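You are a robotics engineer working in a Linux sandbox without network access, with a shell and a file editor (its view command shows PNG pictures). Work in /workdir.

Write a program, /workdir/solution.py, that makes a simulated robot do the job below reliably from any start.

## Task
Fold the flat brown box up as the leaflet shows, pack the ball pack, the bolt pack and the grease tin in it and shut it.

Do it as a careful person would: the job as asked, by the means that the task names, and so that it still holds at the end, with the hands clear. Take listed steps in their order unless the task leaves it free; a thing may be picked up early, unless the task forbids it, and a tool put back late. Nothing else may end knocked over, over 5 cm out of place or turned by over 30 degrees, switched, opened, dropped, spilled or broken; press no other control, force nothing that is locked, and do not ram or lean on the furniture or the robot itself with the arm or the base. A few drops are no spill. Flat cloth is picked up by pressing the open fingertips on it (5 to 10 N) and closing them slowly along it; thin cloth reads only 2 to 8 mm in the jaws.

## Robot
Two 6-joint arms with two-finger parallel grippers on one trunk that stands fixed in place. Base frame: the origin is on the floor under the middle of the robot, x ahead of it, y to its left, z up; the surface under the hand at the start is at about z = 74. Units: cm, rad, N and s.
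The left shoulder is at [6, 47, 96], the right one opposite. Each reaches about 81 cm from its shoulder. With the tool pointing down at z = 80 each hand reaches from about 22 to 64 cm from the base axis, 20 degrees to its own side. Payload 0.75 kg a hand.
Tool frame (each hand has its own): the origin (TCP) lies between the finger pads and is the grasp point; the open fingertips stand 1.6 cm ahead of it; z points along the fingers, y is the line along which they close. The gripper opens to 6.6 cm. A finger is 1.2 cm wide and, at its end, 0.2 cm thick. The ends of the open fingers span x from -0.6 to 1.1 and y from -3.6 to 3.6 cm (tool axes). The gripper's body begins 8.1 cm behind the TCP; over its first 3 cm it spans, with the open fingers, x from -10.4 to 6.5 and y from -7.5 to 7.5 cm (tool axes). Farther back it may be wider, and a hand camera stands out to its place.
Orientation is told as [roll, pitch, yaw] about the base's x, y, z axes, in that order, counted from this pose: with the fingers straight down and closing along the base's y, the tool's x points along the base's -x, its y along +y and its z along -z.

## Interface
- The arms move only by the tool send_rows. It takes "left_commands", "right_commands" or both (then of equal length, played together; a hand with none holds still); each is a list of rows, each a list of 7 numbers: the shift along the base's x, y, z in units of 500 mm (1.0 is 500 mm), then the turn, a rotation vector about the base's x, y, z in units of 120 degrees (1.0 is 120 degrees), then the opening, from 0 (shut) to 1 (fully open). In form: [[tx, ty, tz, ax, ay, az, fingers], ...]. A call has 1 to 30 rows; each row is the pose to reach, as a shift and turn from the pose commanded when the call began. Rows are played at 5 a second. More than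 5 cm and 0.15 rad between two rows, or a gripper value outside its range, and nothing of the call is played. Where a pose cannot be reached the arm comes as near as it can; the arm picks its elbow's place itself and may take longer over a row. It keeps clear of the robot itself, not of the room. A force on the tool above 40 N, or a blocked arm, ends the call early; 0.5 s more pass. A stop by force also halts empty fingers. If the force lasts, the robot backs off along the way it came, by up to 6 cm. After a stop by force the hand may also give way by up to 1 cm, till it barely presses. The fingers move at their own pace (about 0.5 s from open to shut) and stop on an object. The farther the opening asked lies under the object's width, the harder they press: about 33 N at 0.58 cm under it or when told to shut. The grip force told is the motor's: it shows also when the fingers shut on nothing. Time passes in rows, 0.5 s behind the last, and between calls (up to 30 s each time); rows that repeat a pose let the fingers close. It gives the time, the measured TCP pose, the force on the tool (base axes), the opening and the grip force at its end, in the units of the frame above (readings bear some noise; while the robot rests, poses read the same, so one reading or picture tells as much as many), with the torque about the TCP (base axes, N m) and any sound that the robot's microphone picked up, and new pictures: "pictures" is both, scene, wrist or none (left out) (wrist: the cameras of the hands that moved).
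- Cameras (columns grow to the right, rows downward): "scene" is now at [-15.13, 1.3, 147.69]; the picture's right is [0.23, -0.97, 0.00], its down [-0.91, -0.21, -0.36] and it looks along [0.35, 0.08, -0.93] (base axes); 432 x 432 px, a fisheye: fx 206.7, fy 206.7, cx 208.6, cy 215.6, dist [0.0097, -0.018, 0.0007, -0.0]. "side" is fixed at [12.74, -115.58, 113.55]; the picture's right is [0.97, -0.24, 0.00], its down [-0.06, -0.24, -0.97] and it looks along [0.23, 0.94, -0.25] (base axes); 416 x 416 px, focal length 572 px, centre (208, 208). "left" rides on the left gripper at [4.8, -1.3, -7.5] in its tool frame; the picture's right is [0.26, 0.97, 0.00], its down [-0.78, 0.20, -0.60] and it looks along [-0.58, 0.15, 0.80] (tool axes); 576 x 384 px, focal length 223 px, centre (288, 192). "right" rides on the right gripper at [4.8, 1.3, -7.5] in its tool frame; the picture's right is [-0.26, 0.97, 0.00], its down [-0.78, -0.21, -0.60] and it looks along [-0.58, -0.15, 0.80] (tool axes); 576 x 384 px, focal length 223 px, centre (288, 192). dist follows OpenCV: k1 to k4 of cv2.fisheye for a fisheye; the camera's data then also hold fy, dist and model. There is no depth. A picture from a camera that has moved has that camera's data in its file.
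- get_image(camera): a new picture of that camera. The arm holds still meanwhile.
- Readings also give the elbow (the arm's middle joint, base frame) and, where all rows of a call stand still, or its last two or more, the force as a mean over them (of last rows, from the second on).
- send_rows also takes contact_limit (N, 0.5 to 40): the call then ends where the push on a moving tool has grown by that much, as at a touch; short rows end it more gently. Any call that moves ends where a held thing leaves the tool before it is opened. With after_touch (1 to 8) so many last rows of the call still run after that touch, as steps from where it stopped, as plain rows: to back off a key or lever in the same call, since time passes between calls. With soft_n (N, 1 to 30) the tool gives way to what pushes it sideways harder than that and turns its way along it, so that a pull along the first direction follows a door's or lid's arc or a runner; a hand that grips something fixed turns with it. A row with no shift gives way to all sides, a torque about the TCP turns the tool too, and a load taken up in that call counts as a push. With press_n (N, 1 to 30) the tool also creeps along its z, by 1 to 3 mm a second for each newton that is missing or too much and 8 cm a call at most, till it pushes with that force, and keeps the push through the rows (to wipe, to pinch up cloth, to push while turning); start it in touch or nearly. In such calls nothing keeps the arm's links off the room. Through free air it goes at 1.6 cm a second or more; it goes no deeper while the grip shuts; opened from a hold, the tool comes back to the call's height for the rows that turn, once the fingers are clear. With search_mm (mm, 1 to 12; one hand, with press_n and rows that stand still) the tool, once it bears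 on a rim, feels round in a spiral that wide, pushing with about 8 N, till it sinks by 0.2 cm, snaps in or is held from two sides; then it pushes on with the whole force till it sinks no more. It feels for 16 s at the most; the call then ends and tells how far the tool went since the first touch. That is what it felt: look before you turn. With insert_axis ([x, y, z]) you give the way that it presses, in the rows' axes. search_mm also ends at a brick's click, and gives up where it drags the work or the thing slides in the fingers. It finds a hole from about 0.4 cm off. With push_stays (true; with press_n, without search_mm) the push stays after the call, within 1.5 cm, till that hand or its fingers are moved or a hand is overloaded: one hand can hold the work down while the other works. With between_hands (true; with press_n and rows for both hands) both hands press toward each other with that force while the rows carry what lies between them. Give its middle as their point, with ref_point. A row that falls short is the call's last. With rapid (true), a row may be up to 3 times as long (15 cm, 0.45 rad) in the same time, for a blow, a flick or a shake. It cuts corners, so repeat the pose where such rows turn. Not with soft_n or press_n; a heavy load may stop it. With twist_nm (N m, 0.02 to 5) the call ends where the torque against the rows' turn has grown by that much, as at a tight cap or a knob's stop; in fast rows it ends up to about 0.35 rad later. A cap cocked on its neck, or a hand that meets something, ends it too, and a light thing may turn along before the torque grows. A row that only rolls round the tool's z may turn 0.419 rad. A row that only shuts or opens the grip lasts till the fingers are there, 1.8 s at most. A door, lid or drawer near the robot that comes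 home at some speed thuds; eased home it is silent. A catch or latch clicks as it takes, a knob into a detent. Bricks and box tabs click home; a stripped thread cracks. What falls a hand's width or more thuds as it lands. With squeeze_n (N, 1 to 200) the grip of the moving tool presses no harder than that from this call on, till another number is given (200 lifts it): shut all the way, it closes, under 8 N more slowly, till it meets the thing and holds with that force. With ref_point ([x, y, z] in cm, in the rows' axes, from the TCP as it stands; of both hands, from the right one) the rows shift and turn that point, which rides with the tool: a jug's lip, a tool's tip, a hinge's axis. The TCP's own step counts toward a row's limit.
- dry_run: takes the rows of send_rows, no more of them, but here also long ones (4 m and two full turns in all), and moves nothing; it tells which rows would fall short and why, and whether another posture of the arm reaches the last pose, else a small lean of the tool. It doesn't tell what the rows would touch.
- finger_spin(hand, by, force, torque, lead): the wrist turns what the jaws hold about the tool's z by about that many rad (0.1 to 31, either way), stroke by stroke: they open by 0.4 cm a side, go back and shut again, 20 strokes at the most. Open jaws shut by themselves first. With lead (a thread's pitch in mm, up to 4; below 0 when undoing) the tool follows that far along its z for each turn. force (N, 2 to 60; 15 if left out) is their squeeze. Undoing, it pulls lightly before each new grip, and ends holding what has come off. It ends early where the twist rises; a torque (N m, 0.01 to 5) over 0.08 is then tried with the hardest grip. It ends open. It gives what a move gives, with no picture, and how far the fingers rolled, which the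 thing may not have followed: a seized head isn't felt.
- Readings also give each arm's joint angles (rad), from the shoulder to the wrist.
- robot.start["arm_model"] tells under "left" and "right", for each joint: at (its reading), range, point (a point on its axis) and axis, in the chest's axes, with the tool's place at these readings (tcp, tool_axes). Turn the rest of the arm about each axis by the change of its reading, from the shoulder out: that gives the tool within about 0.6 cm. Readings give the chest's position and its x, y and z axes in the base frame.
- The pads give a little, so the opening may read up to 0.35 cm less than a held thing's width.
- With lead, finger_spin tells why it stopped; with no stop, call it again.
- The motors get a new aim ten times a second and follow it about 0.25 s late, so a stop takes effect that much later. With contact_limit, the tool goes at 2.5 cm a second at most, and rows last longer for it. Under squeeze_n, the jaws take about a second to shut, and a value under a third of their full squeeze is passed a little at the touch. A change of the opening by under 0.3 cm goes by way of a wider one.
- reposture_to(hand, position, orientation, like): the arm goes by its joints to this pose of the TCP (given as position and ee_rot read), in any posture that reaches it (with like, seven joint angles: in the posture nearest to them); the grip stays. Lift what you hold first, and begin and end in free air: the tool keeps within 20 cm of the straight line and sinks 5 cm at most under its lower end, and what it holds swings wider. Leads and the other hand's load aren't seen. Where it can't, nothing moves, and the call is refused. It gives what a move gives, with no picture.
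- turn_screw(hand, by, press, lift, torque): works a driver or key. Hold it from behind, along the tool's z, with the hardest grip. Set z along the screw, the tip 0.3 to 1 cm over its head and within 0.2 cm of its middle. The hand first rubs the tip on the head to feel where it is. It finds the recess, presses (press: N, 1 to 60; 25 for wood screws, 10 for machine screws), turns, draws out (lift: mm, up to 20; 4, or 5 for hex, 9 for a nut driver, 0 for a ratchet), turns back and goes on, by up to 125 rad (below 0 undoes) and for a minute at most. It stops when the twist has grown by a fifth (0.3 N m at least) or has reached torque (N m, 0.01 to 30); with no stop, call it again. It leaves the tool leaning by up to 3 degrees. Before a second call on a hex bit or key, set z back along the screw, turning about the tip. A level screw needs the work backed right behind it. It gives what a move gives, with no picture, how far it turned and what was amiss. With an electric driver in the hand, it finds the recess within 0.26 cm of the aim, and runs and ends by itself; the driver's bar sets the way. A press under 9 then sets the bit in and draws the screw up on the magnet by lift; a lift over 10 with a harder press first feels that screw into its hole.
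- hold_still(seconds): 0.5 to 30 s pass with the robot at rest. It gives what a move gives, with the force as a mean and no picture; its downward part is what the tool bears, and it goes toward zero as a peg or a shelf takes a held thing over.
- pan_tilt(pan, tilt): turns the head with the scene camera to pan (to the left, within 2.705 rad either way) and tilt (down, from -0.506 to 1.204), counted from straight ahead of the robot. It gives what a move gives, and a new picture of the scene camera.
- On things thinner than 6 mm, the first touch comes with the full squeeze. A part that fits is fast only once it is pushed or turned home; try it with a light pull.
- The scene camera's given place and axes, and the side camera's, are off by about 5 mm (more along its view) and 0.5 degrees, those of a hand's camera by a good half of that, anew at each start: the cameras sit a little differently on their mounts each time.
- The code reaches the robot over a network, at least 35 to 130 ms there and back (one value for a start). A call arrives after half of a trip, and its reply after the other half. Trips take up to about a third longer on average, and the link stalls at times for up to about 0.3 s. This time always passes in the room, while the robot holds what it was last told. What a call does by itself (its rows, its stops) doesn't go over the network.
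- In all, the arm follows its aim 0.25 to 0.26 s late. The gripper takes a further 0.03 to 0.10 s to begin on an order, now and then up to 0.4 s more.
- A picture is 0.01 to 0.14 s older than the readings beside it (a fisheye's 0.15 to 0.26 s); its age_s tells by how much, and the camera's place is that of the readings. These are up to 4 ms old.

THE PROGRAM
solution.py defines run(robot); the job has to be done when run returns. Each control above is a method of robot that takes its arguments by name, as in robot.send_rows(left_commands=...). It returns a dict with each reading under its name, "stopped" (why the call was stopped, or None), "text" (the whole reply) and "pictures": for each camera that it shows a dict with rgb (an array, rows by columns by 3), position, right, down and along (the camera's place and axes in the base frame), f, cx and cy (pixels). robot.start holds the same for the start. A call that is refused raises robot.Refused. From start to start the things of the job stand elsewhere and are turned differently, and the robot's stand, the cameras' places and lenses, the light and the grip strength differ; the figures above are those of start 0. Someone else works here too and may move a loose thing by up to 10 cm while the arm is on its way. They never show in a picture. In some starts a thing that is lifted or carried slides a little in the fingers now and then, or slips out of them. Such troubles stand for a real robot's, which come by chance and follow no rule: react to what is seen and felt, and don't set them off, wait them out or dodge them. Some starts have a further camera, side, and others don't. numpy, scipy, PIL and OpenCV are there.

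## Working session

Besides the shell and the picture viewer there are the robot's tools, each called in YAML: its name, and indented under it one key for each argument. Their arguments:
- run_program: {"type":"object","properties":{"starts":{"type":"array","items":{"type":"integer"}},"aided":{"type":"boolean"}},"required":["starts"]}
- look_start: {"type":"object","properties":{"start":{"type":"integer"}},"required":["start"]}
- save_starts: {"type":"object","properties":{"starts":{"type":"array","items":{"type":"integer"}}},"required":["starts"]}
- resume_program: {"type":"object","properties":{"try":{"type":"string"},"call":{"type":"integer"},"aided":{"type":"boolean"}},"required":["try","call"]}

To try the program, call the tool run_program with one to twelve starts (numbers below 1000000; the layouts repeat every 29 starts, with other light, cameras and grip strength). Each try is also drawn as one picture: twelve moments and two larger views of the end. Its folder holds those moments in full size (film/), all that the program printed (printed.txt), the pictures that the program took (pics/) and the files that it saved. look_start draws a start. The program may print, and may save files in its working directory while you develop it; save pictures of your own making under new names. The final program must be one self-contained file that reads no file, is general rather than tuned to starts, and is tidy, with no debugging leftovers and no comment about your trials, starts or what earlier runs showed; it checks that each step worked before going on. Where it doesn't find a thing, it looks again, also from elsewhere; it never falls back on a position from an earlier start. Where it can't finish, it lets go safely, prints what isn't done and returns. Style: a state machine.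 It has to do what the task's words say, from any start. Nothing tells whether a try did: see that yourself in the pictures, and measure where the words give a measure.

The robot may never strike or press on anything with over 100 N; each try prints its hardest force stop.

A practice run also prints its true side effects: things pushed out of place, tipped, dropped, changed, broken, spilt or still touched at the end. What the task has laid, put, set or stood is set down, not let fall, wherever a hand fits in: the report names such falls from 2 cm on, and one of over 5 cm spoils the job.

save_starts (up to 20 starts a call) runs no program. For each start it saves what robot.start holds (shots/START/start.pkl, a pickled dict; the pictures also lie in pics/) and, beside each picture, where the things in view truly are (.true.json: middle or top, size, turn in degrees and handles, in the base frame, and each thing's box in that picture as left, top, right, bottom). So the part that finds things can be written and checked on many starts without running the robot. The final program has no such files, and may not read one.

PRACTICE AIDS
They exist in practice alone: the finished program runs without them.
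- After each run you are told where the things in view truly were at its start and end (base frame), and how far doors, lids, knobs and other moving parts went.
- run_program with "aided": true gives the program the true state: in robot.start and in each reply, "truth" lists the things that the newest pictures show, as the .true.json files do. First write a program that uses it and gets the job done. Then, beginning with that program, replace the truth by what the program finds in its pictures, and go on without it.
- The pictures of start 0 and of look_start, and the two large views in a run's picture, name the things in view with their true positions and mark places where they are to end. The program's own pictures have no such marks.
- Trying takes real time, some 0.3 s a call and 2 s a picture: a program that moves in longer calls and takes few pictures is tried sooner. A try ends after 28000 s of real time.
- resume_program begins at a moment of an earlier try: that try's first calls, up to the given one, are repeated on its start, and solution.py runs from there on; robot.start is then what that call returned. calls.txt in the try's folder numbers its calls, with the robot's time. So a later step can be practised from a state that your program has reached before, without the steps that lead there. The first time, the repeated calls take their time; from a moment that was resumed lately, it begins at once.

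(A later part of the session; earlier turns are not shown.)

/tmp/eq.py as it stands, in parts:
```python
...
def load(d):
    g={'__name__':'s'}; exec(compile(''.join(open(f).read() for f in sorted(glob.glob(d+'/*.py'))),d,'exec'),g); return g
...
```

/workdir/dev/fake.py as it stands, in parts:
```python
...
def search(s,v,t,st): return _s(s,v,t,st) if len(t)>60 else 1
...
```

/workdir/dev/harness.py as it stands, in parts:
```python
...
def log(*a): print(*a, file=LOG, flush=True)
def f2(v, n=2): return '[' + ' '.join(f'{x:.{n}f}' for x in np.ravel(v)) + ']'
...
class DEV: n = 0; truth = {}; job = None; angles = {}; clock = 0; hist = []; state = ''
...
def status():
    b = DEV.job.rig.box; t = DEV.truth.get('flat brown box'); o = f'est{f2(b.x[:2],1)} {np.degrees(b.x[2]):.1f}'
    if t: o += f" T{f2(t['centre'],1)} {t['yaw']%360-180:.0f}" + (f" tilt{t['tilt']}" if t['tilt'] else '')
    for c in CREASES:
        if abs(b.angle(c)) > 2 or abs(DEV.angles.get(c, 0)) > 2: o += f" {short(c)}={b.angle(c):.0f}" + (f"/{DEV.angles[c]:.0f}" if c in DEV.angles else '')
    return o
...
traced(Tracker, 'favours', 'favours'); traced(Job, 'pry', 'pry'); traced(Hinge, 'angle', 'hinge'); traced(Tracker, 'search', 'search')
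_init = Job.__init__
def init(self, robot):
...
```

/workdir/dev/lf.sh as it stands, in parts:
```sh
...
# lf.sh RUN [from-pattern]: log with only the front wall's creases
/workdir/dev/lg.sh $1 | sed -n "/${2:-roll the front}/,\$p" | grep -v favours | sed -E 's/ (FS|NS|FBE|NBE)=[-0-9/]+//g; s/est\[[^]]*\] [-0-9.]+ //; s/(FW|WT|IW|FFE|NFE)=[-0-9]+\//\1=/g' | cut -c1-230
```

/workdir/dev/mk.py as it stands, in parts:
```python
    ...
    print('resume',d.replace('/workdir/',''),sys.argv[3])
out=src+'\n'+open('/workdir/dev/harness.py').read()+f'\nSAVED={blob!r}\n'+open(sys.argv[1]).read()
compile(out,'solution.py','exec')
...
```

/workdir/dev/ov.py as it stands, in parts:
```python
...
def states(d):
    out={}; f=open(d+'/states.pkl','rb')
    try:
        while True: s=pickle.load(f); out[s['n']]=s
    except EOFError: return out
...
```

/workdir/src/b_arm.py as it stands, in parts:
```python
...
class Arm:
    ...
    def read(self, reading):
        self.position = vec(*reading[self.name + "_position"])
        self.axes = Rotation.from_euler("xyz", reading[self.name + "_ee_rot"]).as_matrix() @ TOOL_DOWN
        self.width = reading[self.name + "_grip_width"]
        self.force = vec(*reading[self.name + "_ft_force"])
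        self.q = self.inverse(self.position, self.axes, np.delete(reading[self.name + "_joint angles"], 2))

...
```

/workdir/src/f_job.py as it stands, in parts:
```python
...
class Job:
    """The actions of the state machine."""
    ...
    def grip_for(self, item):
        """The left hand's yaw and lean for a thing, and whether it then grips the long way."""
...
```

run_program:
  starts: [49,50,52,53,56]
  aided: true

```text
start 49: the program ran to its end; ended at 856 s after 477 calls; force stops 0; side effects: none; picture: runs/065_start49/film.png
truly, at the start (base frame, cm): flat brown box middle [43.7, -23.2, 74.1], turned 156.0 degrees; ball pack middle [66.2, 11.2, 75.0], turned 110.0 degrees; flat brown box inside top [43.7, -23.4, 74.3], turned 156.0 degrees; bolt pack middle [52.9, -0.8, 75.0], turned 49.0 degrees; grease tin middle [56.5, 10.2, 75.0], turned -149.0 degrees; flat brown box back wall middle [39.3, -33.1, 74.1], turned to -0.0 degrees (shut 90.0, open 0.0); flat brown box left side middle [54.1, -27.8, 74.1], turned to -0.0 degrees (shut 90.0, open 0.0); flat brown box left back ear middle [49.7, -37.6, 74.1], turned to 0.0 degrees (shut 90.0, open 0.0); flat brown box right side middle [33.4, -18.6, 74.1], turned to -0.0 degrees (shut 90.0, open 0.0); flat brown box right back ear middle [29.0, -28.5, 74.1], turned to 0.0 degrees (shut 90.0, open 0.0); flat brown box front wall middle [48.1, -13.3, 74.1], turned to -0.0 degrees (shut 90.0, open 0.0); flat brown box lid middle [35.1, -42.5, 74.1], turned to -0.0 degrees (shut 90.0, open 0.0); flat brown box left front ear middle [58.4, -18.0, 74.1], turned to -0.0 degrees (shut 90.0, open 0.0); flat brown box wall top middle [49.3, -10.6, 74.1], turned to -0.0 degrees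 (shut 90.0, open 0.0); flat brown box left lid wing middle [44.4, -47.0, 74.1], turned to 0.0 degrees (shut 90.0, open 0.0); flat brown box right front ear middle [37.8, -8.8, 74.1], turned to -0.0 degrees (shut 90.0, open 0.0)
truly, at the end (base frame, cm): flat brown box middle [38.0, -3.7, 74.1], turned -172.0 degrees; ball pack middle [34.7, -1.2, 75.3], turned 98.0 degrees; flat brown box inside top [38.0, -3.9, 74.3], turned -172.0 degrees; bolt pack middle [40.9, -0.2, 75.3], turned 99.0 degrees; grease tin middle [38.4, -7.0, 75.3], turned 173.0 degrees; flat brown box wall top middle [36.9, 4.1, 79.5], turned to 88.4 degrees (shut 90.0, open 0.0); flat brown box front wall middle [36.9, 4.4, 76.8], turned to 89.5 degrees (shut 90.0, open 0.0); flat brown box right back ear middle [33.4, -12.2, 76.8], turned to 90.0 degrees (shut 90.0, open 0.0); flat brown box left front ear middle [42.6, 4.9, 76.8], turned to 89.6 degrees (shut 90.0, open 0.0); flat brown box inner wall middle [37.0, 3.7, 76.9], turned to 90.8 degrees (shut 90.0, open 0.0); flat brown box back wall middle [39.1, -11.7, 76.8], turned to 90.4 degrees (shut 90.0, open 0.0); flat brown box lid flap middle [37.0, 3.4, 76.6], turned to 88.2 degrees (shut 90.0, open 0.0); flat brown box right front ear middle [31.3, 3.3, 76.8], turned to 89.6 degrees (shut 90.0, open 0.0); flat brown box left back ear middle [44.7, -10.7, 76.8], turned to 90.0 degrees (shut 90.0, open 0.0); flat brown box lid middle [38.1, -4.1, 79.1], turned to 92.0 degrees (shut 90.0, open 0.0); flat brown box right lid wing middle [29.8, -5.0, 77.1], turned to 88.0 degrees (shut 90.0, open 0.0)
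truly, parts that move: flat brown box back wall turns from 90 (shut) to 0 (open) degrees: -0 at the start, -2.2 to 90.5 on the way, 90.4 at the end; flat brown box left side turns from 90 (shut) to 0 (open) degrees: -0 at the start, -0 to 158.2 on the way, 89.9 at the end; flat brown box left back ear turns from 90 (shut) to 0 (open) degrees: 0 at the start, -66.2 to 145.8 on the way, 90 at the end; flat brown box right side turns from 90 (shut) to 0 (open) degrees: -0 at the start, -0.2 to 152.5 on the way, 89.7 at the end; flat brown box right back ear turns from 90 (shut) to 0 (open) degrees: 0 at the start, -51 to 145.1 on the way, 90 at the end; flat brown box front wall turns from 90 (shut) to 0 (open) degrees: -0 at the start, -0 to 90.5 on the way, 89.5 at the end; flat brown box lid turns from 90 (shut) to 0 (open) degrees: -0 at the start, -0.9 to 92.1 on the way, 92 at the end; flat brown box left front ear turns from 90 (shut) to 0 (open) degrees: -0 at the start, -69.3 to 144.8 on the way, 89.6 at the end
The box is folded, packed and shut.

start 50: the program ran to its end; ended at 798 s after 447 calls; force stops 0; side effects: none; picture: runs/065_start50/film.png
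truly, at the start (base frame, cm): flat brown box middle [43.5, -19.5, 74.1], turned 161.0 degrees; ball pack middle [44.4, 12.3, 75.0], turned 61.0 degrees; flat brown box inside top [43.4, -19.7, 74.3], turned 161.0 degrees; bolt pack middle [51.4, 23.3, 75.0], turned -80.0 degrees; grease tin middle [54.1, 11.0, 75.0], turned -128.0 degrees; flat brown box right front ear middle [36.3, -5.7, 74.1], turned to -0.0 degrees (shut 90.0, open 0.0); flat brown box right side middle [32.8, -15.9, 74.1], turned to -0.0 degrees (shut 90.0, open 0.0); flat brown box inner wall middle [48.9, -3.7, 74.1], turned to 0.0 degrees (shut 90.0, open 0.0); flat brown box wall top middle [47.9, -6.5, 74.1], turned to 0.0 degrees (shut 90.0, open 0.0); flat brown box right back ear middle [29.3, -26.0, 74.2], turned to 0.0 degrees (shut 90.0, open 0.0); flat brown box front wall middle [47.0, -9.3, 74.1], turned to -0.0 degrees (shut 90.0, open 0.0); flat brown box back wall middle [40.0, -29.8, 74.1], turned to -0.0 degrees (shut 90.0, open 0.0); flat brown box left side middle [54.2, -23.2, 74.1], turned to -0.0 degrees (shut 90.0, open 0.0); flat brown box right lid wing middle [26.8, -36.5, 74.1], turned to 0.0 degrees (shut 90.0, open 0.0); flat brown box left front ear middle [57.6, -13.0, 74.1], turned to -0.0 degrees (shut 90.0, open 0.0); flat brown box lid middle [36.6, -39.5, 74.1], turned to 0.0 degrees (shut 90.0, open 0.0)
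truly, at the end (base frame, cm): flat brown box middle [38.9, -3.0, 74.1], turned -173.0 degrees; ball pack middle [35.6, -0.5, 75.3], turned 97.0 degrees; flat brown box inside top [38.9, -3.2, 74.3], turned -173.0 degrees; bolt pack middle [41.8, 0.2, 75.3], turned -82.0 degrees; grease tin middle [39.3, -6.4, 75.3], turned -137.0 degrees; flat brown box wall top middle [37.9, 4.8, 79.5], turned to 88.6 degrees (shut 90.0, open 0.0); flat brown box front wall middle [37.9, 5.1, 76.8], turned to 89.5 degrees (shut 90.0, open 0.0); flat brown box inner wall middle [38.0, 4.4, 76.9], turned to 90.6 degrees (shut 90.0, open 0.0); flat brown box left front ear middle [43.6, 5.4, 76.8], turned to 89.6 degrees (shut 90.0, open 0.0); flat brown box right back ear middle [34.1, -11.5, 76.8], turned to 90.0 degrees (shut 90.0, open 0.0); flat brown box right front ear middle [32.2, 4.1, 76.8], turned to 89.6 degrees (shut 90.0, open 0.0); flat brown box back wall middle [39.8, -11.1, 76.8], turned to 90.5 degrees (shut 90.0, open 0.0); flat brown box lid flap middle [38.0, 4.1, 76.6], turned to 88.2 degrees (shut 90.0, open 0.0); flat brown box left back ear middle [45.5, -10.1, 76.8], turned to 90.0 degrees (shut 90.0, open 0.0); flat brown box lid middle [38.9, -3.5, 79.1], turned to 92.0 degrees (shut 90.0, open 0.0); flat brown box right lid wing middle [30.7, -4.2, 77.1], turned to 88.0 degrees (shut 90.0, open 0.0)
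truly, parts that move: flat brown box right front ear turns from 90 (shut) to 0 (open) degrees: -0 at the start, -51.8 to 144 on the way, 89.6 at the end; flat brown box right side turns from 90 (shut) to 0 (open) degrees: -0 at the start, -0 to 152.7 on the way, 89.6 at the end; flat brown box inner wall turns from 90 (shut) to 0 (open) degrees: 0 at the start, 0 to 108.3 on the way, 90.6 at the end; flat brown box wall top turns from 90 (shut) to 0 (open) degrees: 0 at the start, -0.3 to 96.9 on the way, 88.6 at the end; flat brown box right back ear turns from 90 (shut) to 0 (open) degrees: 0 at the start, -51.7 to 144.9 on the way, 90 at the end; flat brown box front wall turns from 90 (shut) to 0 (open) degrees: -0 at the start, -0 to 90.5 on the way, 89.5 at the end; flat brown box back wall turns from 90 (shut) to 0 (open) degrees: -0 at the start, -0.4 to 90.5 on the way, 90.5 at the end; flat brown box left side turns from 90 (shut) to 0 (open) degrees: -0 at the start, -0 to 157.7 on the way, 89.8 at the end
The box is folded, packed and shut.

start 52: the program ran to its end; ended at 813 s after 443 calls; force stops 0; side effects: none; picture: runs/065_start52/film.png
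truly, at the start (base frame, cm): flat brown box middle [39.8, -19.7, 74.1], turned 176.0 degrees; ball pack middle [29.0, 14.4, 75.0], turned 83.0 degrees; flat brown box inside top [39.8, -19.9, 74.3], turned 176.0 degrees; bolt pack middle [55.1, 12.4, 75.0], turned -121.0 degrees; grease tin middle [44.1, 22.3, 75.0], turned 108.0 degrees; flat brown box right side middle [28.5, -19.0, 74.1], turned to -0.0 degrees (shut 90.0, open 0.0); flat brown box right front ear middle [29.2, -8.2, 74.1], turned to -0.0 degrees (shut 90.0, open 0.0); flat brown box front wall middle [40.5, -8.9, 74.1], turned to -0.0 degrees (shut 90.0, open 0.0); flat brown box inner wall middle [40.9, -3.0, 74.1], turned to -0.0 degrees (shut 90.0, open 0.0); flat brown box right back ear middle [27.8, -29.7, 74.1], turned to 0.0 degrees (shut 90.0, open 0.0); flat brown box wall top middle [40.7, -5.9, 74.1], turned to -0.0 degrees (shut 90.0, open 0.0); flat brown box back wall middle [39.1, -30.5, 74.1], turned to -0.0 degrees (shut 90.0, open 0.0); flat brown box left side middle [51.1, -20.4, 74.1], turned to -0.0 degrees (shut 90.0, open 0.0); flat brown box left front ear middle [51.7, -9.7, 74.1], turned to -0.0 degrees (shut 90.0, open 0.0); flat brown box right lid wing middle [28.2, -40.4, 74.1], turned to 0.0 degrees (shut 90.0, open 0.0); flat brown box left back ear middle [50.4, -31.1, 74.1], turned to 0.0 degrees (shut 90.0, open 0.0)
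truly, at the end (base frame, cm): flat brown box middle [37.8, -3.9, 74.1], turned -173.0 degrees; ball pack middle [34.8, -1.2, 75.3], turned 96.0 degrees; flat brown box inside top [37.8, -4.0, 74.3], turned -173.0 degrees; bolt pack middle [40.8, -0.4, 75.3], turned -83.0 degrees; grease tin middle [38.6, -7.1, 75.3], turned 114.0 degrees; flat brown box wall top middle [36.9, 3.9, 79.5], turned to 88.7 degrees (shut 90.0, open 0.0); flat brown box right back ear middle [33.0, -12.3, 76.8], turned to 90.0 degrees (shut 90.0, open 0.0); flat brown box back wall middle [38.7, -11.9, 76.8], turned to 90.4 degrees (shut 90.0, open 0.0); flat brown box front wall middle [36.9, 4.3, 76.8], turned to 89.5 degrees (shut 90.0, open 0.0); flat brown box left front ear middle [42.6, 4.6, 76.8], turned to 89.6 degrees (shut 90.0, open 0.0); flat brown box inner wall middle [36.9, 3.6, 76.9], turned to 90.5 degrees (shut 90.0, open 0.0); flat brown box lid flap middle [37.0, 3.2, 76.6], turned to 88.2 degrees (shut 90.0, open 0.0); flat brown box right front ear middle [31.2, 3.3, 76.8], turned to 89.6 degrees (shut 90.0, open 0.0); flat brown box left back ear middle [44.4, -11.0, 76.8], turned to 90.0 degrees (shut 90.0, open 0.0); leaflet middle [64.4, -18.7, 87.3], turned -92.0 degrees; flat brown box lid middle [37.8, -4.3, 79.1], turned to 92.0 degrees (shut 90.0, open 0.0)
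truly, parts that move: flat brown box right side turns from 90 (shut) to 0 (open) degrees: -0 at the start, -0 to 153.7 on the way, 89.5 at the end; flat brown box right front ear turns from 90 (shut) to 0 (open) degrees: -0 at the start, -55.2 to 144.5 on the way, 89.6 at the end; flat brown box front wall turns from 90 (shut) to 0 (open) degrees: -0 at the start, -0.9 to 90.5 on the way, 89.5 at the end; flat brown box inner wall turns from 90 (shut) to 0 (open) degrees: -0 at the start, -0 to 108.8 on the way, 90.5 at the end; flat brown box right back ear turns from 90 (shut) to 0 (open) degrees: 0 at the start, -55.1 to 144.9 on the way, 90 at the end; flat brown box wall top turns from 90 (shut) to 0 (open) degrees: -0 at the start, -0.3 to 96.5 on the way, 88.7 at the end; flat brown box back wall turns from 90 (shut) to 0 (open) degrees: -0 at the start, -0.3 to 90.5 on the way, 90.4 at the end; flat brown box left side turns from 90 (shut) to 0 (open) degrees: -0 at the start, -0 to 158.2 on the way, 89.5 at the end
The box is folded, packed and shut.

start 53: the program ran to its end; ended at 831 s after 445 calls; force stops 0; side effects: none; picture: runs/065_start53/film.png
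truly, at the start (base frame, cm): flat brown box middle [29.1, -10.4, 74.1], turned 178.0 degrees; ball pack middle [37.6, 21.3, 75.0], turned -36.0 degrees; flat brown box inside top [29.1, -10.6, 74.3], turned 178.0 degrees; bolt pack middle [28.4, 16.9, 75.0], turned 145.0 degrees; grease tin middle [48.0, 25.9, 75.0], turned -176.0 degrees; flat brown box front wall middle [29.5, 0.4, 74.1], turned to -0.0 degrees (shut 90.0, open 0.0); flat brown box wall top middle [29.6, 3.4, 74.1], turned to -0.0 degrees (shut 90.0, open 0.0); flat brown box right side middle [17.8, -10.0, 74.1], turned to -0.0 degrees (shut 90.0, open 0.0); flat brown box right front ear middle [18.2, 0.8, 74.1], turned to -0.0 degrees (shut 90.0, open 0.0); flat brown box inner wall middle [29.7, 6.3, 74.1], turned to -0.0 degrees (shut 90.0, open 0.0); flat brown box left side middle [40.4, -10.9, 74.1], turned to -0.0 degrees (shut 90.0, open 0.0); flat brown box left front ear middle [40.8, -0.1, 74.1], turned to -0.0 degrees (shut 90.0, open 0.0); flat brown box back wall middle [28.6, -21.3, 74.1], turned to -0.0 degrees (shut 90.0, open 0.0); flat brown box right back ear middle [17.3, -20.7, 74.1], turned to 0.0 degrees (shut 90.0, open 0.0); flat brown box left back ear middle [39.9, -21.6, 74.1], turned to 0.0 degrees (shut 90.0, open 0.0); leaflet middle [59.7, -14.0, 87.3], turned -90.0 degrees
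truly, at the end (base frame, cm): flat brown box middle [38.5, -3.6, 74.1], turned -174.0 degrees; ball pack middle [35.2, -0.8, 75.3], turned -84.0 degrees; flat brown box inside top [38.5, -3.8, 74.3], turned -174.0 degrees; bolt pack middle [41.4, -0.3, 75.3], turned 94.0 degrees; grease tin middle [38.9, -6.9, 75.3], turned -171.0 degrees; flat brown box wall top middle [37.7, 4.2, 79.5], turned to 88.8 degrees (shut 90.0, open 0.0); flat brown box right back ear middle [33.6, -12.0, 76.8], turned to 90.2 degrees (shut 90.0, open 0.0); flat brown box front wall middle [37.7, 4.5, 76.8], turned to 89.5 degrees (shut 90.0, open 0.0); flat brown box back wall middle [39.3, -11.7, 76.8], turned to 90.5 degrees (shut 90.0, open 0.0); flat brown box inner wall middle [37.7, 3.8, 76.9], turned to 90.4 degrees (shut 90.0, open 0.0); flat brown box left front ear middle [43.4, 4.8, 76.8], turned to 89.6 degrees (shut 90.0, open 0.0); flat brown box right front ear middle [32.0, 3.6, 76.8], turned to 89.6 degrees (shut 90.0, open 0.0); flat brown box lid flap middle [37.8, 3.5, 76.6], turned to 88.2 degrees (shut 90.0, open 0.0); masking tape middle [62.0, 29.0, 75.2], turned -90.0 degrees; flat brown box left back ear middle [45.0, -10.8, 76.8], turned to 90.0 degrees (shut 90.0, open 0.0); stapler arm middle [63.5, -49.1, 78.1], turned to -0.0 degrees (shut 0.0, open 9.0)
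truly, parts that move: flat brown box front wall turns from 90 (shut) to 0 (open) degrees: -0 at the start, -0.3 to 90.5 on the way, 89.5 at the end; flat brown box wall top turns from 90 (shut) to 0 (open) degrees: -0 at the start, -0.4 to 96.9 on the way, 88.8 at the end; flat brown box right side turns from 90 (shut) to 0 (open) degrees: -0 at the start, -0 to 154.4 on the way, 89.5 at the end; flat brown box right front ear turns from 90 (shut) to 0 (open) degrees: -0 at the start, -57.5 to 144.8 on the way, 89.6 at the end; flat brown box inner wall turns from 90 (shut) to 0 (open) degrees: -0 at the start, -0 to 108.8 on the way, 90.4 at the end; flat brown box left side turns from 90 (shut) to 0 (open) degrees: -0 at the start, -0 to 158.6 on the way, 89.8 at the end; flat brown box left front ear turns from 90 (shut) to 0 (open) degrees: -0 at the start, -70.7 to 146.2 on the way, 89.6 at the end; flat brown box back wall turns from 90 (shut) to 0 (open) degrees: -0 at the start, -1.6 to 90.5 on the way, 90.5 at the end
The box is folded, packed and shut.

start 56: the program ran to its end; ended at 856 s after 472 calls; force stops 0; side effects: none; picture: runs/065_start56/film.png
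truly, at the start (base frame, cm): flat brown box middle [39.2, -19.1, 74.1], turned -167.0 degrees; ball pack middle [30.9, 19.4, 75.0], turned 7.0 degrees; flat brown box inside top [39.3, -19.2, 74.3], turned -167.0 degrees; bolt pack middle [48.7, 10.9, 75.0], turned -26.0 degrees; grease tin middle [48.8, 1.8, 75.0], turned -12.0 degrees; flat brown box right side middle [28.2, -21.7, 74.1], turned to 0.0 degrees (shut 90.0, open 0.0); flat brown box front wall middle [36.7, -8.5, 74.1], turned to -0.0 degrees (shut 90.0, open 0.0); flat brown box back wall middle [41.7, -29.6, 74.1], turned to -0.0 degrees (shut 90.0, open 0.0); flat brown box left side middle [50.2, -16.5, 74.1], turned to -0.0 degrees (shut 90.0, open 0.0); flat brown box wall top middle [36.0, -5.6, 74.1], turned to -0.0 degrees (shut 90.0, open 0.0); flat brown box right front ear middle [25.7, -11.2, 74.1], turned to -0.0 degrees (shut 90.0, open 0.0); flat brown box right back ear middle [30.7, -32.2, 74.1], turned to 0.0 degrees (shut 90.0, open 0.0); flat brown box inner wall middle [35.3, -2.8, 74.1], turned to -0.0 degrees (shut 90.0, open 0.0); flat brown box left front ear middle [47.7, -6.0, 74.1], turned to -0.0 degrees (shut 90.0, open 0.0); flat brown box left back ear middle [52.7, -26.9, 74.1], turned to 0.0 degrees (shut 90.0, open 0.0); flat brown box lid middle [44.1, -39.6, 74.1], turned to 0.0 degrees (shut 90.0, open 0.0)
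truly, at the end (base frame, cm): flat brown box middle [38.6, -3.7, 74.1], turned -175.0 degrees; ball pack middle [35.6, -1.1, 75.3], turned -85.0 degrees; flat brown box inside top [38.6, -3.9, 74.3], turned -175.0 degrees; bolt pack middle [41.6, -0.6, 75.3], turned -86.0 degrees; grease tin middle [38.9, -6.9, 75.3], turned -38.0 degrees; flat brown box wall top middle [37.9, 4.1, 79.5], turned to 82.8 degrees (shut 90.0, open 0.0); flat brown box front wall middle [37.8, 4.4, 76.8], turned to 89.5 degrees (shut 90.0, open 0.0); flat brown box right back ear middle [33.7, -12.0, 76.8], turned to 90.0 degrees (shut 90.0, open 0.0); flat brown box back wall middle [39.4, -11.8, 76.8], turned to 90.5 degrees (shut 90.0, open 0.0); flat brown box inner wall middle [37.9, 3.7, 76.9], turned to 96.3 degrees (shut 90.0, open 0.0); flat brown box left front ear middle [43.6, 4.6, 76.8], turned to 89.6 degrees (shut 90.0, open 0.0); flat brown box right front ear middle [32.2, 3.6, 76.8], turned to 89.6 degrees (shut 90.0, open 0.0); flat brown box lid flap middle [37.9, 3.4, 76.6], turned to 88.3 degrees (shut 90.0, open 0.0); flat brown box left back ear middle [45.1, -10.9, 76.8], turned to 90.0 degrees (shut 90.0, open 0.0); flat brown box lid middle [38.7, -4.2, 79.1], turned to 92.0 degrees (shut 90.0, open 0.0); leaflet middle [69.7, -24.0, 87.3], turned -90.0 degrees
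truly, parts that move: flat brown box right side turns from 90 (shut) to 0 (open) degrees: 0 at the start, 0 to 152.4 on the way, 89.7 at the end; flat brown box front wall turns from 90 (shut) to 0 (open) degrees: -0 at the start, -0.1 to 90.5 on the way, 89.5 at the end; flat brown box back wall turns from 90 (shut) to 0 (open) degrees: -0 at the start, -7.1 to 90.5 on the way, 90.5 at the end; flat brown box left side turns from 90 (shut) to 0 (open) degrees: -0 at the start, -0 to 158.1 on the way, 89.9 at the end; flat brown box wall top turns from 90 (shut) to 0 (open) degrees: -0 at the start, -0.3 to 90.1 on the way, 82.8 at the end; flat brown box right front ear turns from 90 (shut) to 0 (open) degrees: -0 at the start, -50.5 to 145 on the way, 89.6 at the end; flat brown box right back ear turns from 90 (shut) to 0 (open) degrees: 0 at the start, -50.5 to 145.4 on the way, 90 at the end; flat brown box inner wall turns from 90 (shut) to 0 (open) degrees: -0 at the start, -0 to 110.3 on the way, 96.3 at the end
Trouble in 'lock its tabs': the front wall isn't up
The box is folded, packed and shut.
```

```bash
cd /workdir && for n in 49 50 52 53 56; do echo "--- $n"; grep -E "TABLE|SLID|CARRY|TROUBLE" runs/065_start$n/log.txt | cut -c1-110; done
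```

```text
--- 49
--- 50
--- 52
--- 53
--- 56
== TROUBLE lock its tabs 220 the front wall isn't up
```

```bash
cd /workdir && awk '/== fold up the front wall/{p=1} /== fold the far wing/{p=0} p' runs/065_start56/log.txt | sed -E 's/ (FS|NS|FBE|NBE)=[-0-9/]+//g' | cut -c1-190
```

```text
== fold up the front wall 186 t=343
187 t=344 |l [-0.03 16.64 8.64] d[-0.03 -0.11 0.06] e0.2 F[4 -4 -2] w6.60
188 t=346 |r [-0.12 -3.19 1.99] d[-0.12 0.11 0.07] e0.3 F[1 1 2] w6.59
189 see right 0 est[37.4 -1.5] 2.0 T[37.6 -1.3 74.2] 3 FFE=85/86 NFE=84/86
190 t=348 |r [0.04 -3.34 0.42] d[0.04 -0.04 0.00] e0.5 F[1 3 22] w6.59
191 t=350 |l [-0.09 16.55 1.84] d[-0.09 0.00 0.06] e0.2 F[-3 3 2] w6.60
192 see left 1 est[37.5 -1.5] 2.1 T[37.6 -1.3 74.1] 3 FFE=85/86 NFE=84/86
193 t=353 |l [0.10 15.88 0.66] d[0.10 -0.07 0.08] e1.4 F[-6 24 12] w6.61 |r [-0.01 -3.37 0.43] d[0.04 -0.06 0.01] e0.5 F[2 -6 23] w6.58
194 t=357 |l [0.23 15.02 3.60] d[0.23 -0.01 0.01] e2.1 F[-1 17 3] w6.61
194 pry 13 0 -> 0.23
195 t=359 |l [0.09 16.56 4.04] d[0.09 -0.19 -0.04] e0.4 F[3 -4 -2] w6.60 |r [-0.01 -3.44 0.41] d[0.04 -0.13 -0.01] e0.3 F[-1 0 25] w6.58
196 t=360 |l [0.09 16.58 1.77] d[0.09 0.03 -0.01] e0.2 F[-3 4 2] w6.60
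197 see left 1 est[37.5 -1.6] 2.2 T[37.7 -1.4 74.1] 2 FFE=85/86 NFE=84/86 WT=6/0 IW=0/6
198 t=362 |l [-0.01 15.85 0.61] d[-0.01 -0.10 0.04] e1.2 F[-3 13 7] w6.60 |r [-0.01 -3.35 0.42] d[0.04 -0.13 0.00] e0.4 F[-3 -5 21] w6.59
199 t=367 |l [0.10 14.96 3.12] d[0.10 -0.07 0.13] e1.7 F[-4 15 1] w6.60
199 pry 8 0.6 -> 0.18
200 t=368 |l [0.13 13.25 4.59] d[0.13 -0.16 0.14] e0.9 F[-2 7 1] w6.60 |r [0.02 -3.43 0.40] d[0.07 -0.22 -0.01] e0.6 F[-0 1 24] w6.59
201 t=372 |l [0.50 5.39 5.92] d[0.50 -0.07 0.23] e1.4 F[-2 9 2] w6.60
203 t=384 |l [-0.01 10.69 12.17] d[-0.01 0.03 -0.22] e0.4 F[-0 -0 -3] w6.60
204 favours {'front wall': 20.0, 'wall top': 2.4000000000000004, 'inner wall': 6.0} {'front wall': 5.0, 'wall top': 0.6000000000000001, 'inner wall': 1.5} -> 0.58
204 favours {'front wall': 35.0, 'wall top': 4.199999999999999, 'inner wall': 10.5} {'front wall': 20.0, 'wall top': 2.4000000000000004, 'inner wall': 6.0} -> 0.68
204 favours {'front wall': 50, 'wall top': 6, 'inner wall': 15} {'front wall': 35.0, 'wall top': 4.199999999999999, 'inner wall': 10.5} -> 0.97
204 see left 1 est[37.6 -1.8] 1.6 T[37.8 -1.6 74.1] 2 FFE=85/87 NFE=84/86 FW=49/49 WT=6/1 IW=16/21
205 peek scene est[37.6 -1.8] 1.6 T[37.8 -1.6 74.1] 2 FFE=85/87 NFE=84/86 FW=49/49 WT=6/1 IW=16/21
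== roll the front wall over the ears 205 t=384
206 t=387 |l [0.02 15.12 4.88] d[0.02 -0.07 0.01] e0.3 F[-3 2 3] w3.00
207 t=392 |l [0.16 7.64 5.37] d[0.16 0.19 0.09] e0.5 F[-0 4 8] w2.70
208 t=395 |l [-0.04 7.61 3.92] d[-0.04 0.19 -0.35] e0.7 F[2 -2 4] w1.73
209   ! stopped in row 1 (left hand): the held thing left the tool; the commanded pose is now the measured one
210 t=398 |l [-0.09 7.57 3.89] d[-0.09 0.15 -0.38] e0.7 F[3 -4 6] w2.17 |r [-0.07 -14.10 9.80] d[-0.07 -0.10 -0.20] e0.2 F[4 2 -2] w6.60
210 t=398 |r [-0.07 -14.10 9.80] d[-0.07 -0.10 -0.20] e0.2 F[4 2 -2] w6.60
211 t=400 |l [-0.07 6.85 2.80] d[-0.07 0.09 -0.18] e0.5 F[-4 5 4] w3.25
212 peek scene est[37.6 -1.8] 1.6 T[37.8 -1.5 74.1] 2 FFE=85/90 NFE=84/90 FW=58/89 WT=58/90 IW=58/48
== lock its tabs 212 t=400
213 t=402 |l [0.03 7.38 0.43] d[0.03 0.40 -0.42] e0.7 F[-3 3 3] w3.90
214 t=404 |l [-0.08 8.00 0.49] d[-0.08 0.20 -0.36] e0.7 F[6 -7 -4] w3.33
215 t=405 |r [-0.22 -15.95 1.68] d[-0.22 0.05 -0.19] e0.4 F[1 1 1] w6.60
216 see right 1 est[37.3 -1.5] 0.9 T[37.6 -0.3 74.5] 1 tilt2 FFE=85/89 NFE=84/89 FW=90/86 WT=90/46 IW=90/100
217 t=407 |r [0.04 -16.01 0.32] d[0.04 -0.01 -0.05] e0.3 F[3 3 13] w6.59
218 t=408 |l [0.14 7.69 0.58] d[-0.03 0.20 -0.28] e0.5 F[4 -5 -4] w6.61
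219 t=410 |l [0.21 7.75 9.52] d[0.03 0.26 -0.33] e0.6 F[-1 -2 -3] w6.61
220 favours {'front wall': 35.800000000000004, 'wall top': 35.800000000000004, 'inner wall': 35.800000000000004} {'front wall': 8.950000000000001, 'wall top': 8.950000000000001, 'inner wall'
220 favours {'front wall': 62.65, 'wall top': 62.65, 'inner wall': 62.65} {'front wall': 35.800000000000004, 'wall top': 35.800000000000004, 'inner wall': 35.800000000000004} -> 0.46
220 favours {'front wall': 89.5, 'wall top': 89.5, 'inner wall': 89.5} {'front wall': 35.800000000000004, 'wall top': 35.800000000000004, 'inner wall': 35.800000000000004} -> 0.28
220 see left -1 est[37.3 -1.5] 0.9 T[37.6 -0.3 74.2] 1 FFE=85/87 NFE=84/87 FW=36/51 WT=36/42 IW=36/56
== TROUBLE lock its tabs 220 the front wall isn't up
221 t=412 |l [0.25 7.72 9.60] d[0.04 -0.02 0.08] e0.2 F[1 -1 -3] w6.61
222 t=414 |l [0.30 7.68 13.56] d[0.09 -0.04 0.04] e0.1 F[0 -1 -2] w6.61
223 t=415 |l [-1.69 11.46 16.11] d[0.05 -0.29 0.11] e0.1 F[4 -7 -0] w6.61
224 t=417 |r [0.03 -16.03 0.33] d[0.03 -0.03 -0.04] e0.2 F[-1 -1 6] w6.57
225 t=418 |r [0.01 -16.80 8.92] d[0.01 -0.28 -0.08] e0.2 F[-1 0 -3] w6.58
226 t=420 |r [-1.84 -20.59 16.03] d[0.22 -0.10 0.03] e0.3 F[5 4 -0] w6.58
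227 t=425 |l [-1.16 31.33 22.10] d[-0.29 -0.14 0.10] e0.5 F[4 -3 1] w6.61 |r [-2.11 -36.39 21.92] d[-0.22 0.14 -0.08] e0.6 F[5 3 -0] w6.58
228 see scene 1 est[37.6 -0.7] 0.9 T[37.6 -0.3 74.2] 1 FFE=85/87 NFE=84/87 FW=52/51 WT=39/42 IW=37/56
228 search -> 1.0
229 t=429 |l [-1.60 17.44 14.71] d[0.13 0.41 -0.29] e0.3 F[-1 2 2] w6.61 |r [-0.29 -17.89 15.00] d[-0.00 0.11 0.00] e0.4 F[-2 -3 0] w6.58
231 see left 1 est[37.5 -0.5] 0.9 T[37.6 -0.3 74.2] 1 FFE=85/87 NFE=84/87 FW=52/51 WT=39/42 IW=37/56
231 see right 1 est[37.4 -0.5] 1.0 T[37.6 -0.3 74.2] 1 FFE=85/87 NFE=84/87 FW=51/51 WT=39/42 IW=37/56
== roll the front wall over the ears 231 t=429
232 t=433 |r [-0.02 -3.61 1.83] d[-0.02 -0.31 -0.08] e0.5 F[1 0 2] w6.58
233 see right 0 est[37.4 -0.5] 1.0 T[37.6 -0.3 74.2] 1 FFE=85/87 NFE=84/87 FW=51/51 WT=39/42 IW=37/56
234 t=435 |r [0.08 -3.31 0.45] d[0.08 -0.01 0.04] e0.8 F[-1 -1 20] w6.57
235 t=438 |l [-0.04 14.64 4.89] d[-0.04 -0.17 0.27] e0.1 F[-3 3 3] w4.01
236 t=441 |l [0.28 8.21 4.59] d[0.28 0.75 -0.69] e0.9 F[2 2 8] w2.68
237   ! stopped in row 6 (left hand): the held thing left the tool; the commanded pose is now the measured one
238   ! stopped in row 3 (left hand): the held thing left the tool; the commanded pose is now the measured one
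239   ! stopped in row 4 (left hand): the held thing left the tool; the commanded pose is now the measured one
240 t=448 |l [-0.24 7.73 3.73] d[-0.24 0.31 -0.54] e1.0 F[-0 1 1] w2.26 |r [0.02 -3.23 0.45] d[0.02 0.07 0.04] e0.4 F[2 4 20] w6.54
240 t=448 |l [-0.24 7.73 3.73] d[-0.24 0.31 -0.54] e1.0 F[-0 1 1] w2.26 |r [0.02 -3.23 0.45] d[0.02 0.07 0.04] e0.4 F[2 4 20] w6.54
240 t=448 |l [-0.24 7.73 3.73] d[-0.24 0.31 -0.54] e1.0 F[-0 1 1] w2.26 |r [0.02 -3.23 0.45] d[0.02 0.07 0.04] e0.4 F[2 4 20] w6.54
240 t=448 |l [-0.24 7.73 3.73] d[-0.24 0.31 -0.54] e1.0 F[-0 1 1] w2.26
241 t=451 |r [-0.12 -14.20 9.86] d[-0.12 -0.20 -0.14] e0.2 F[5 4 -1] w6.58
242 t=452 |l [-0.15 6.89 2.74] d[-0.15 0.13 -0.24] e0.3 F[-4 5 2] w3.28
243 peek scene est[37.4 -0.5] 1.0 T[37.5 -0.3 74.1] 2 FFE=85/89 NFE=84/89 FW=58/86 WT=58/66 IW=58/76
== lock its tabs 243 t=452
244 t=454 |l [0.00 7.23 0.68] d[0.00 0.25 -0.17] e0.2 F[-2 2 3] w2.88
245 t=456 |l [-0.08 7.84 0.54] d[-0.08 0.04 -0.31] e0.5 F[5 -6 -1] w0.83
246 t=459 |l [-0.25 8.11 0.49] d[-0.25 0.31 -0.46] e0.9 F[-0 -1 -4] w0.83
247 t=460 |r [-0.08 -15.85 1.83] d[-0.08 0.15 -0.04] e0.4 F[0 1 3] w6.58
248 see right 1 est[37.1 -0.4] 0.5 T[37.2 -0.1 74.2] 1 FFE=85/90 NFE=84/90 FW=90/90 WT=90/73 IW=90/107
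249 t=462 |r [-0.13 -15.99 0.35] d[-0.13 0.01 -0.02] e0.5 F[2 1 14] w6.57
250 t=464 |l [0.14 7.80 0.71] d[-0.12 0.17 -0.24] e0.6 F[3 -3 -3] w6.59
251 t=466 |l [0.27 7.68 9.78] d[0.01 0.05 -0.17] e0.5 F[-0 -0 -4] w6.59
252 favours {'front wall': 35.800000000000004, 'wall top': 35.800000000000004, 'inner wall': 35.800000000000004} {'front wall': 8.950000000000001, 'wall top': 8.950000000000001, 'inner wall'
252 favours {'front wall': 62.65, 'wall top': 62.65, 'inner wall': 62.65} {'front wall': 35.800000000000004, 'wall top': 35.800000000000004, 'inner wall': 35.800000000000004} -> 0.9
252 favours {'front wall': 89.5, 'wall top': 89.5, 'inner wall': 89.5} {'front wall': 62.65, 'wall top': 62.65, 'inner wall': 62.65} -> 0.99
252 see left 1 est[37.1 -0.2] 0.8 T[37.2 -0.1 74.2] 1 FFE=85/90 NFE=85/90 FW=90/90 WT=88/74 IW=90/105
253 t=470 |l [0.01 7.74 6.38] d[0.01 -0.01 -0.12] e0.7 F[1 -1 1] w0.00
254   ! heard: click, click
254 t=472 |l [0.06 7.85 5.68] d[0.06 0.10 0.08] e0.3 F[3 -3 5] w0.00
255 t=474 |l [0.06 7.84 12.63] d[0.06 0.09 0.03] e0.3 F[0 0 -3] w0.00 |r [-0.11 -16.08 7.28] d[-0.02 0.03 -0.09] e0.3 F[-1 -0 -3] w6.57
257 see left 1 est[36.9 -0.3] 0.0 T[37.1 -0.2 74.2] 1 FFE=90/90 NFE=90/90 FW=89/90 WT=89/83 IW=90/96
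257 see scene 1 est[37.0 -0.5] 0.2 T[37.1 -0.2 74.2] 1 FFE=90/90 NFE=90/90 FW=90/90 WT=90/83 IW=90/96
258 peek scene est[37.0 -0.5] 0.2 T[37.1 -0.2 74.2] 1 FFE=90/90 NFE=90/90 FW=90/90 WT=90/83 IW=90/96
```

```bash
cd /workdir && python3 - <<'EOF'
s=open('dev/harness.py').read()
s=s.replace("_init = Job.__init__","""_survey = Job.survey
def survey(self):
    _survey(self); t = self.table; log(DEV.n, 'TABLE near %.1f left %.1f leaflet %.1f' % (t.near, t.left, t.leaflet))
Job.survey = survey
_slide = Job.slide
def slide(self, *a):
    log(DEV.n, 'SLIDE', f2(a[1:], 1)); _slide(self, *a); log(DEV.n, 'SLID', status())
Job.slide = slide
_carry = Job.carry
def carry(self, item, place, rotation):
    log(DEV.n, 'CARRY', item.name, f2(item.centre[:2], 1), item.yaw, self.grip_for(item), '->', f2(place[:2], 1)); _carry(self, item, place, rotation)
Job.carry = carry
_init = Job.__init__""")
open('dev/harness.py','w').write(s)
import glob,re,pickle,numpy as np
for d in sorted(glob.glob('runs/065_start*')):
    f=open(d+'/states.pkl','rb')
    while True:
        st=pickle.load(f)
        if st['job'].get('table'): t=st['job']['table'][1]; print(d,'near %.1f left %.1f leaflet %.1f'%(t['near'],t['left'],t['leaflet'])); break
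for d in sorted(glob.glob('runs/05[23]_start*')+glob.glob('runs/06[15]_start*')):
    L=open(d+'/log.txt').read().split('\n')
    for i,l in enumerate(L):
        if l.startswith('== lock its tabs'):
            pk=re.search(r'FW=\S+ WT=\S+ IW=\S+',L[i-1]); e=re.search(r'est\[(\S+) (\S+)\].*T\[(\S+) (\S+) ',L[i-1])
            mv=[re.search(r'\|l \[\S+ (\S+) (\S+)\].*F(\[.*\]) w(\S+)',x) for x in L[i-2:i+6]]
            mv=[m for m in mv if m]
            print(d[5:],re.sub(r'=\d+/','',pk[0]) if pk else '','dy%.1f'%(float(e[2])-float(e[4])),' | '.join(f'{m[1]} {m[2]} w{m[4]}' for m in mv[:4]))
EOF
```

```text
runs/065_start49 near 30.2 left 28.8 leaflet 65.9
runs/065_start50 near 24.9 left 33.9 leaflet 60.5
runs/065_start52 near 22.8 left 34.0 leaflet 56.4
runs/065_start53 near 22.0 left 39.1 leaflet 50.5
runs/065_start56 near 25.2 left 28.7 leaflet 60.9
052_start10 FW89 WT80 IW49 dy0.4 6.71 3.50 w3.27 | 6.77 1.23 w3.48 | 7.43 1.39 w1.63 | 7.29 0.85 w2.75
052_start11 FW90 WT89 IW37 dy0.4 6.87 3.47 w3.57 | 6.68 1.41 w3.45 | 7.49 1.47 w1.67 | 7.16 0.98 w2.37
052_start13 FW90 WT90 IW38 dy0.2 6.76 3.49 w3.27 | 6.79 1.23 w3.45 | 7.40 1.34 w1.78 | 7.05 0.77 w2.44
052_start14 FW90 WT81 IW47 dy-0.3 6.77 3.54 w3.23 | 6.89 1.15 w3.49 | 7.45 1.46 w1.51 | 7.23 0.96 w2.58
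052_start15 FW88 WT96 IW25 dy0.2 6.74 3.53 w3.32 | 6.64 1.43 w3.49 | 7.47 1.47 w0.82 | 8.18 0.71 w0.91
052_start16 FW87 WT89 IW38 dy0.1 6.70 3.44 w3.36 | 6.63 1.23 w3.47 | 7.33 1.40 w1.83 | 6.97 0.81 w2.97
052_start5 FW87 WT84 IW45 dy0.8 6.74 3.52 w3.08 | 6.84 0.94 w3.80 | 7.58 1.24 w0.85 | 8.09 0.71 w0.92
052_start6 FW90 WT98 IW24 dy0.0 6.76 3.58 w3.17 | 6.83 1.11 w3.22 | 7.68 1.32 w0.85 | 8.14 0.68 w0.88
053_start0 FW90 WT89 IW40 dy0.0 6.83 3.35 w3.24 | 6.73 1.14 w3.44 | 7.47 1.30 w0.83 | 7.81 1.30 w0.83
053_start1 FW90 WT70 IW62 dy0.3 6.86 3.50 w3.27 | 6.72 1.35 w3.46 | 7.47 1.47 w1.79 | 7.35 0.88 w2.64
053_start12 FW90 WT96 IW26 dy0.1 6.74 3.50 w3.57 | 6.80 1.26 w3.36 | 7.48 1.40 w2.01 | 6.90 0.89 w3.09
053_start17 FW90 WT97 IW27 dy-0.3 6.89 3.72 w3.07 | 7.09 1.07 w3.52 | 7.87 1.24 w0.84 | 8.07 1.19 w0.84
053_start18 FW90 WT17 IW117 dy0.8 6.70 3.41 w3.32 | 6.72 0.89 w3.83 | 7.71 0.90 w3.73 | 6.09 0.64 w4.57
053_start19 FW89 WT98 IW22 dy0.0 6.62 3.65 w3.30 | 6.68 1.02 w3.35 | 7.70 1.17 w0.84 | 8.02 0.60 w0.89
053_start2 FW90 WT91 IW34 dy0.3 6.75 3.48 w3.25 | 6.93 0.91 w3.39 | 7.69 1.11 w0.82 | 8.28 0.68 w0.90
053_start3 FW88 WT95 IW34 dy-0.1 6.72 3.25 w3.16 | 6.53 1.52 w3.45 | 7.30 1.56 w0.82 | 8.06 0.63 w0.89
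053_start4 FW89 WT97 IW27 dy-0.2 6.68 3.55 w3.28 | 6.95 0.97 w3.56 | 7.88 1.10 w0.82 | 8.25 0.95 w0.82
053_start7 FW90 WT92 IW33 dy-0.1 6.79 3.50 w3.06 | 6.75 1.09 w3.37 | 7.77 1.31 w0.80 | 8.29 0.78 w0.89
053_start8 FW90 WT98 IW22 dy0.0 6.89 3.71 w3.11 | 7.11 1.17 w3.50 | 7.75 1.39 w0.82 | 8.35 0.78 w0.89
053_start9 FW88 WT95 IW24 dy0.5 6.62 3.67 w3.24 | 6.70 1.40 w3.40 | 7.59 1.50 w0.86 | 8.07 1.08 w0.92
061_start30 FW88 WT97 IW35 dy0.1 6.72 3.04 w3.35 | 7.32 0.84 w2.89 | 7.85 1.24 w0.81 | 8.00 0.92 w0.87
061_start31 FW90 WT96 IW38 dy0.2 6.52 2.99 w3.25 | 6.88 0.72 w2.63 | 7.60 0.89 w0.80 | 8.04 0.54 w0.90
061_start32 FW88 WT90 IW41 dy0.1 6.66 3.34 w3.22 | 7.13 1.12 w2.86 | 7.73 1.22 w0.81 | 8.12 0.57 w0.89
061_start33 FW88 WT97 IW31 dy-0.5 6.78 3.32 w3.27 | 6.93 1.55 w2.92 | 6.93 1.55 w2.92 | 7.46 1.70 w0.85
061_start38 FW88 WT97 IW36 dy0.3 6.75 3.11 w3.61 | 7.31 0.74 w2.80 | 7.69 0.90 w0.84 | 7.88 0.87 w0.84
061_start39 FW88 WT97 IW34 dy-0.1 6.85 3.33 w3.06 | 6.77 1.45 w3.18 | 6.77 1.45 w3.18 | 7.34 1.51 w2.17
061_start41 FW90 WT98 IW30 dy0.1 6.69 3.25 w3.26 | 6.83 1.25 w2.63 | 6.83 1.25 w2.63 | 7.30 1.42 w1.84
061_start43 FW90 WT98 IW32 dy-0.6 6.76 3.06 w3.30 | 7.15 0.98 w3.07 | 7.59 1.09 w0.82 | 8.10 0.46 w0.91
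061_start45 FW88 WT97 IW36 dy-0.1 6.75 3.25 w3.11 | 7.10 1.10 w2.76 | 7.58 1.27 w0.81 | 8.28 0.61 w0.91
061_start46 FW88 WT97 IW32 dy-0.1 6.67 3.34 w3.31 | 7.01 0.98 w2.88 | 7.62 1.07 w0.84 | 7.97 0.93 w0.84
061_start47 FW89 WT97 IW36 dy-0.3 6.86 3.06 w3.30 | 7.09 1.41 w2.89 | 7.09 1.41 w2.89 | 7.66 1.68 w0.80
061_start48 FW88 WT97 IW31 dy0.0 6.61 3.40 w3.32 | 6.98 1.18 w2.95 | 6.98 1.18 w2.95 | 7.43 1.68 w1.51
065_start49 FW88 WT97 IW32 dy0.4 6.49 3.24 w3.27 | 6.93 1.09 w2.85 | 7.51 1.26 w1.41 | 7.45 0.85 w2.35
065_start50 FW88 WT97 IW33 dy-0.2 6.57 3.25 w3.24 | 6.92 1.30 w2.89 | 6.92 1.30 w2.89 | 7.61 1.72 w0.79
065_start52 FW88 WT95 IW34 dy-0.4 6.84 3.06 w3.55 | 6.78 1.37 w3.26 | 6.78 1.37 w3.26 | 7.49 1.71 w0.81
065_start53 FW88 WT97 IW34 dy-0.2 6.72 3.16 w3.26 | 6.78 1.55 w2.88 | 6.78 1.55 w2.88 | 7.14 1.84 w1.59
065_start56 FW89 WT90 IW48 dy-0.3 6.85 2.80 w3.25 | 7.38 0.43 w3.90 | 8.00 0.49 w3.33
065_start56 FW86 WT66 IW76 dy-0.2 6.89 2.74 w3.28 | 7.23 0.68 w2.88 | 7.84 0.54 w0.83 | 8.11 0.49 w0.83
```

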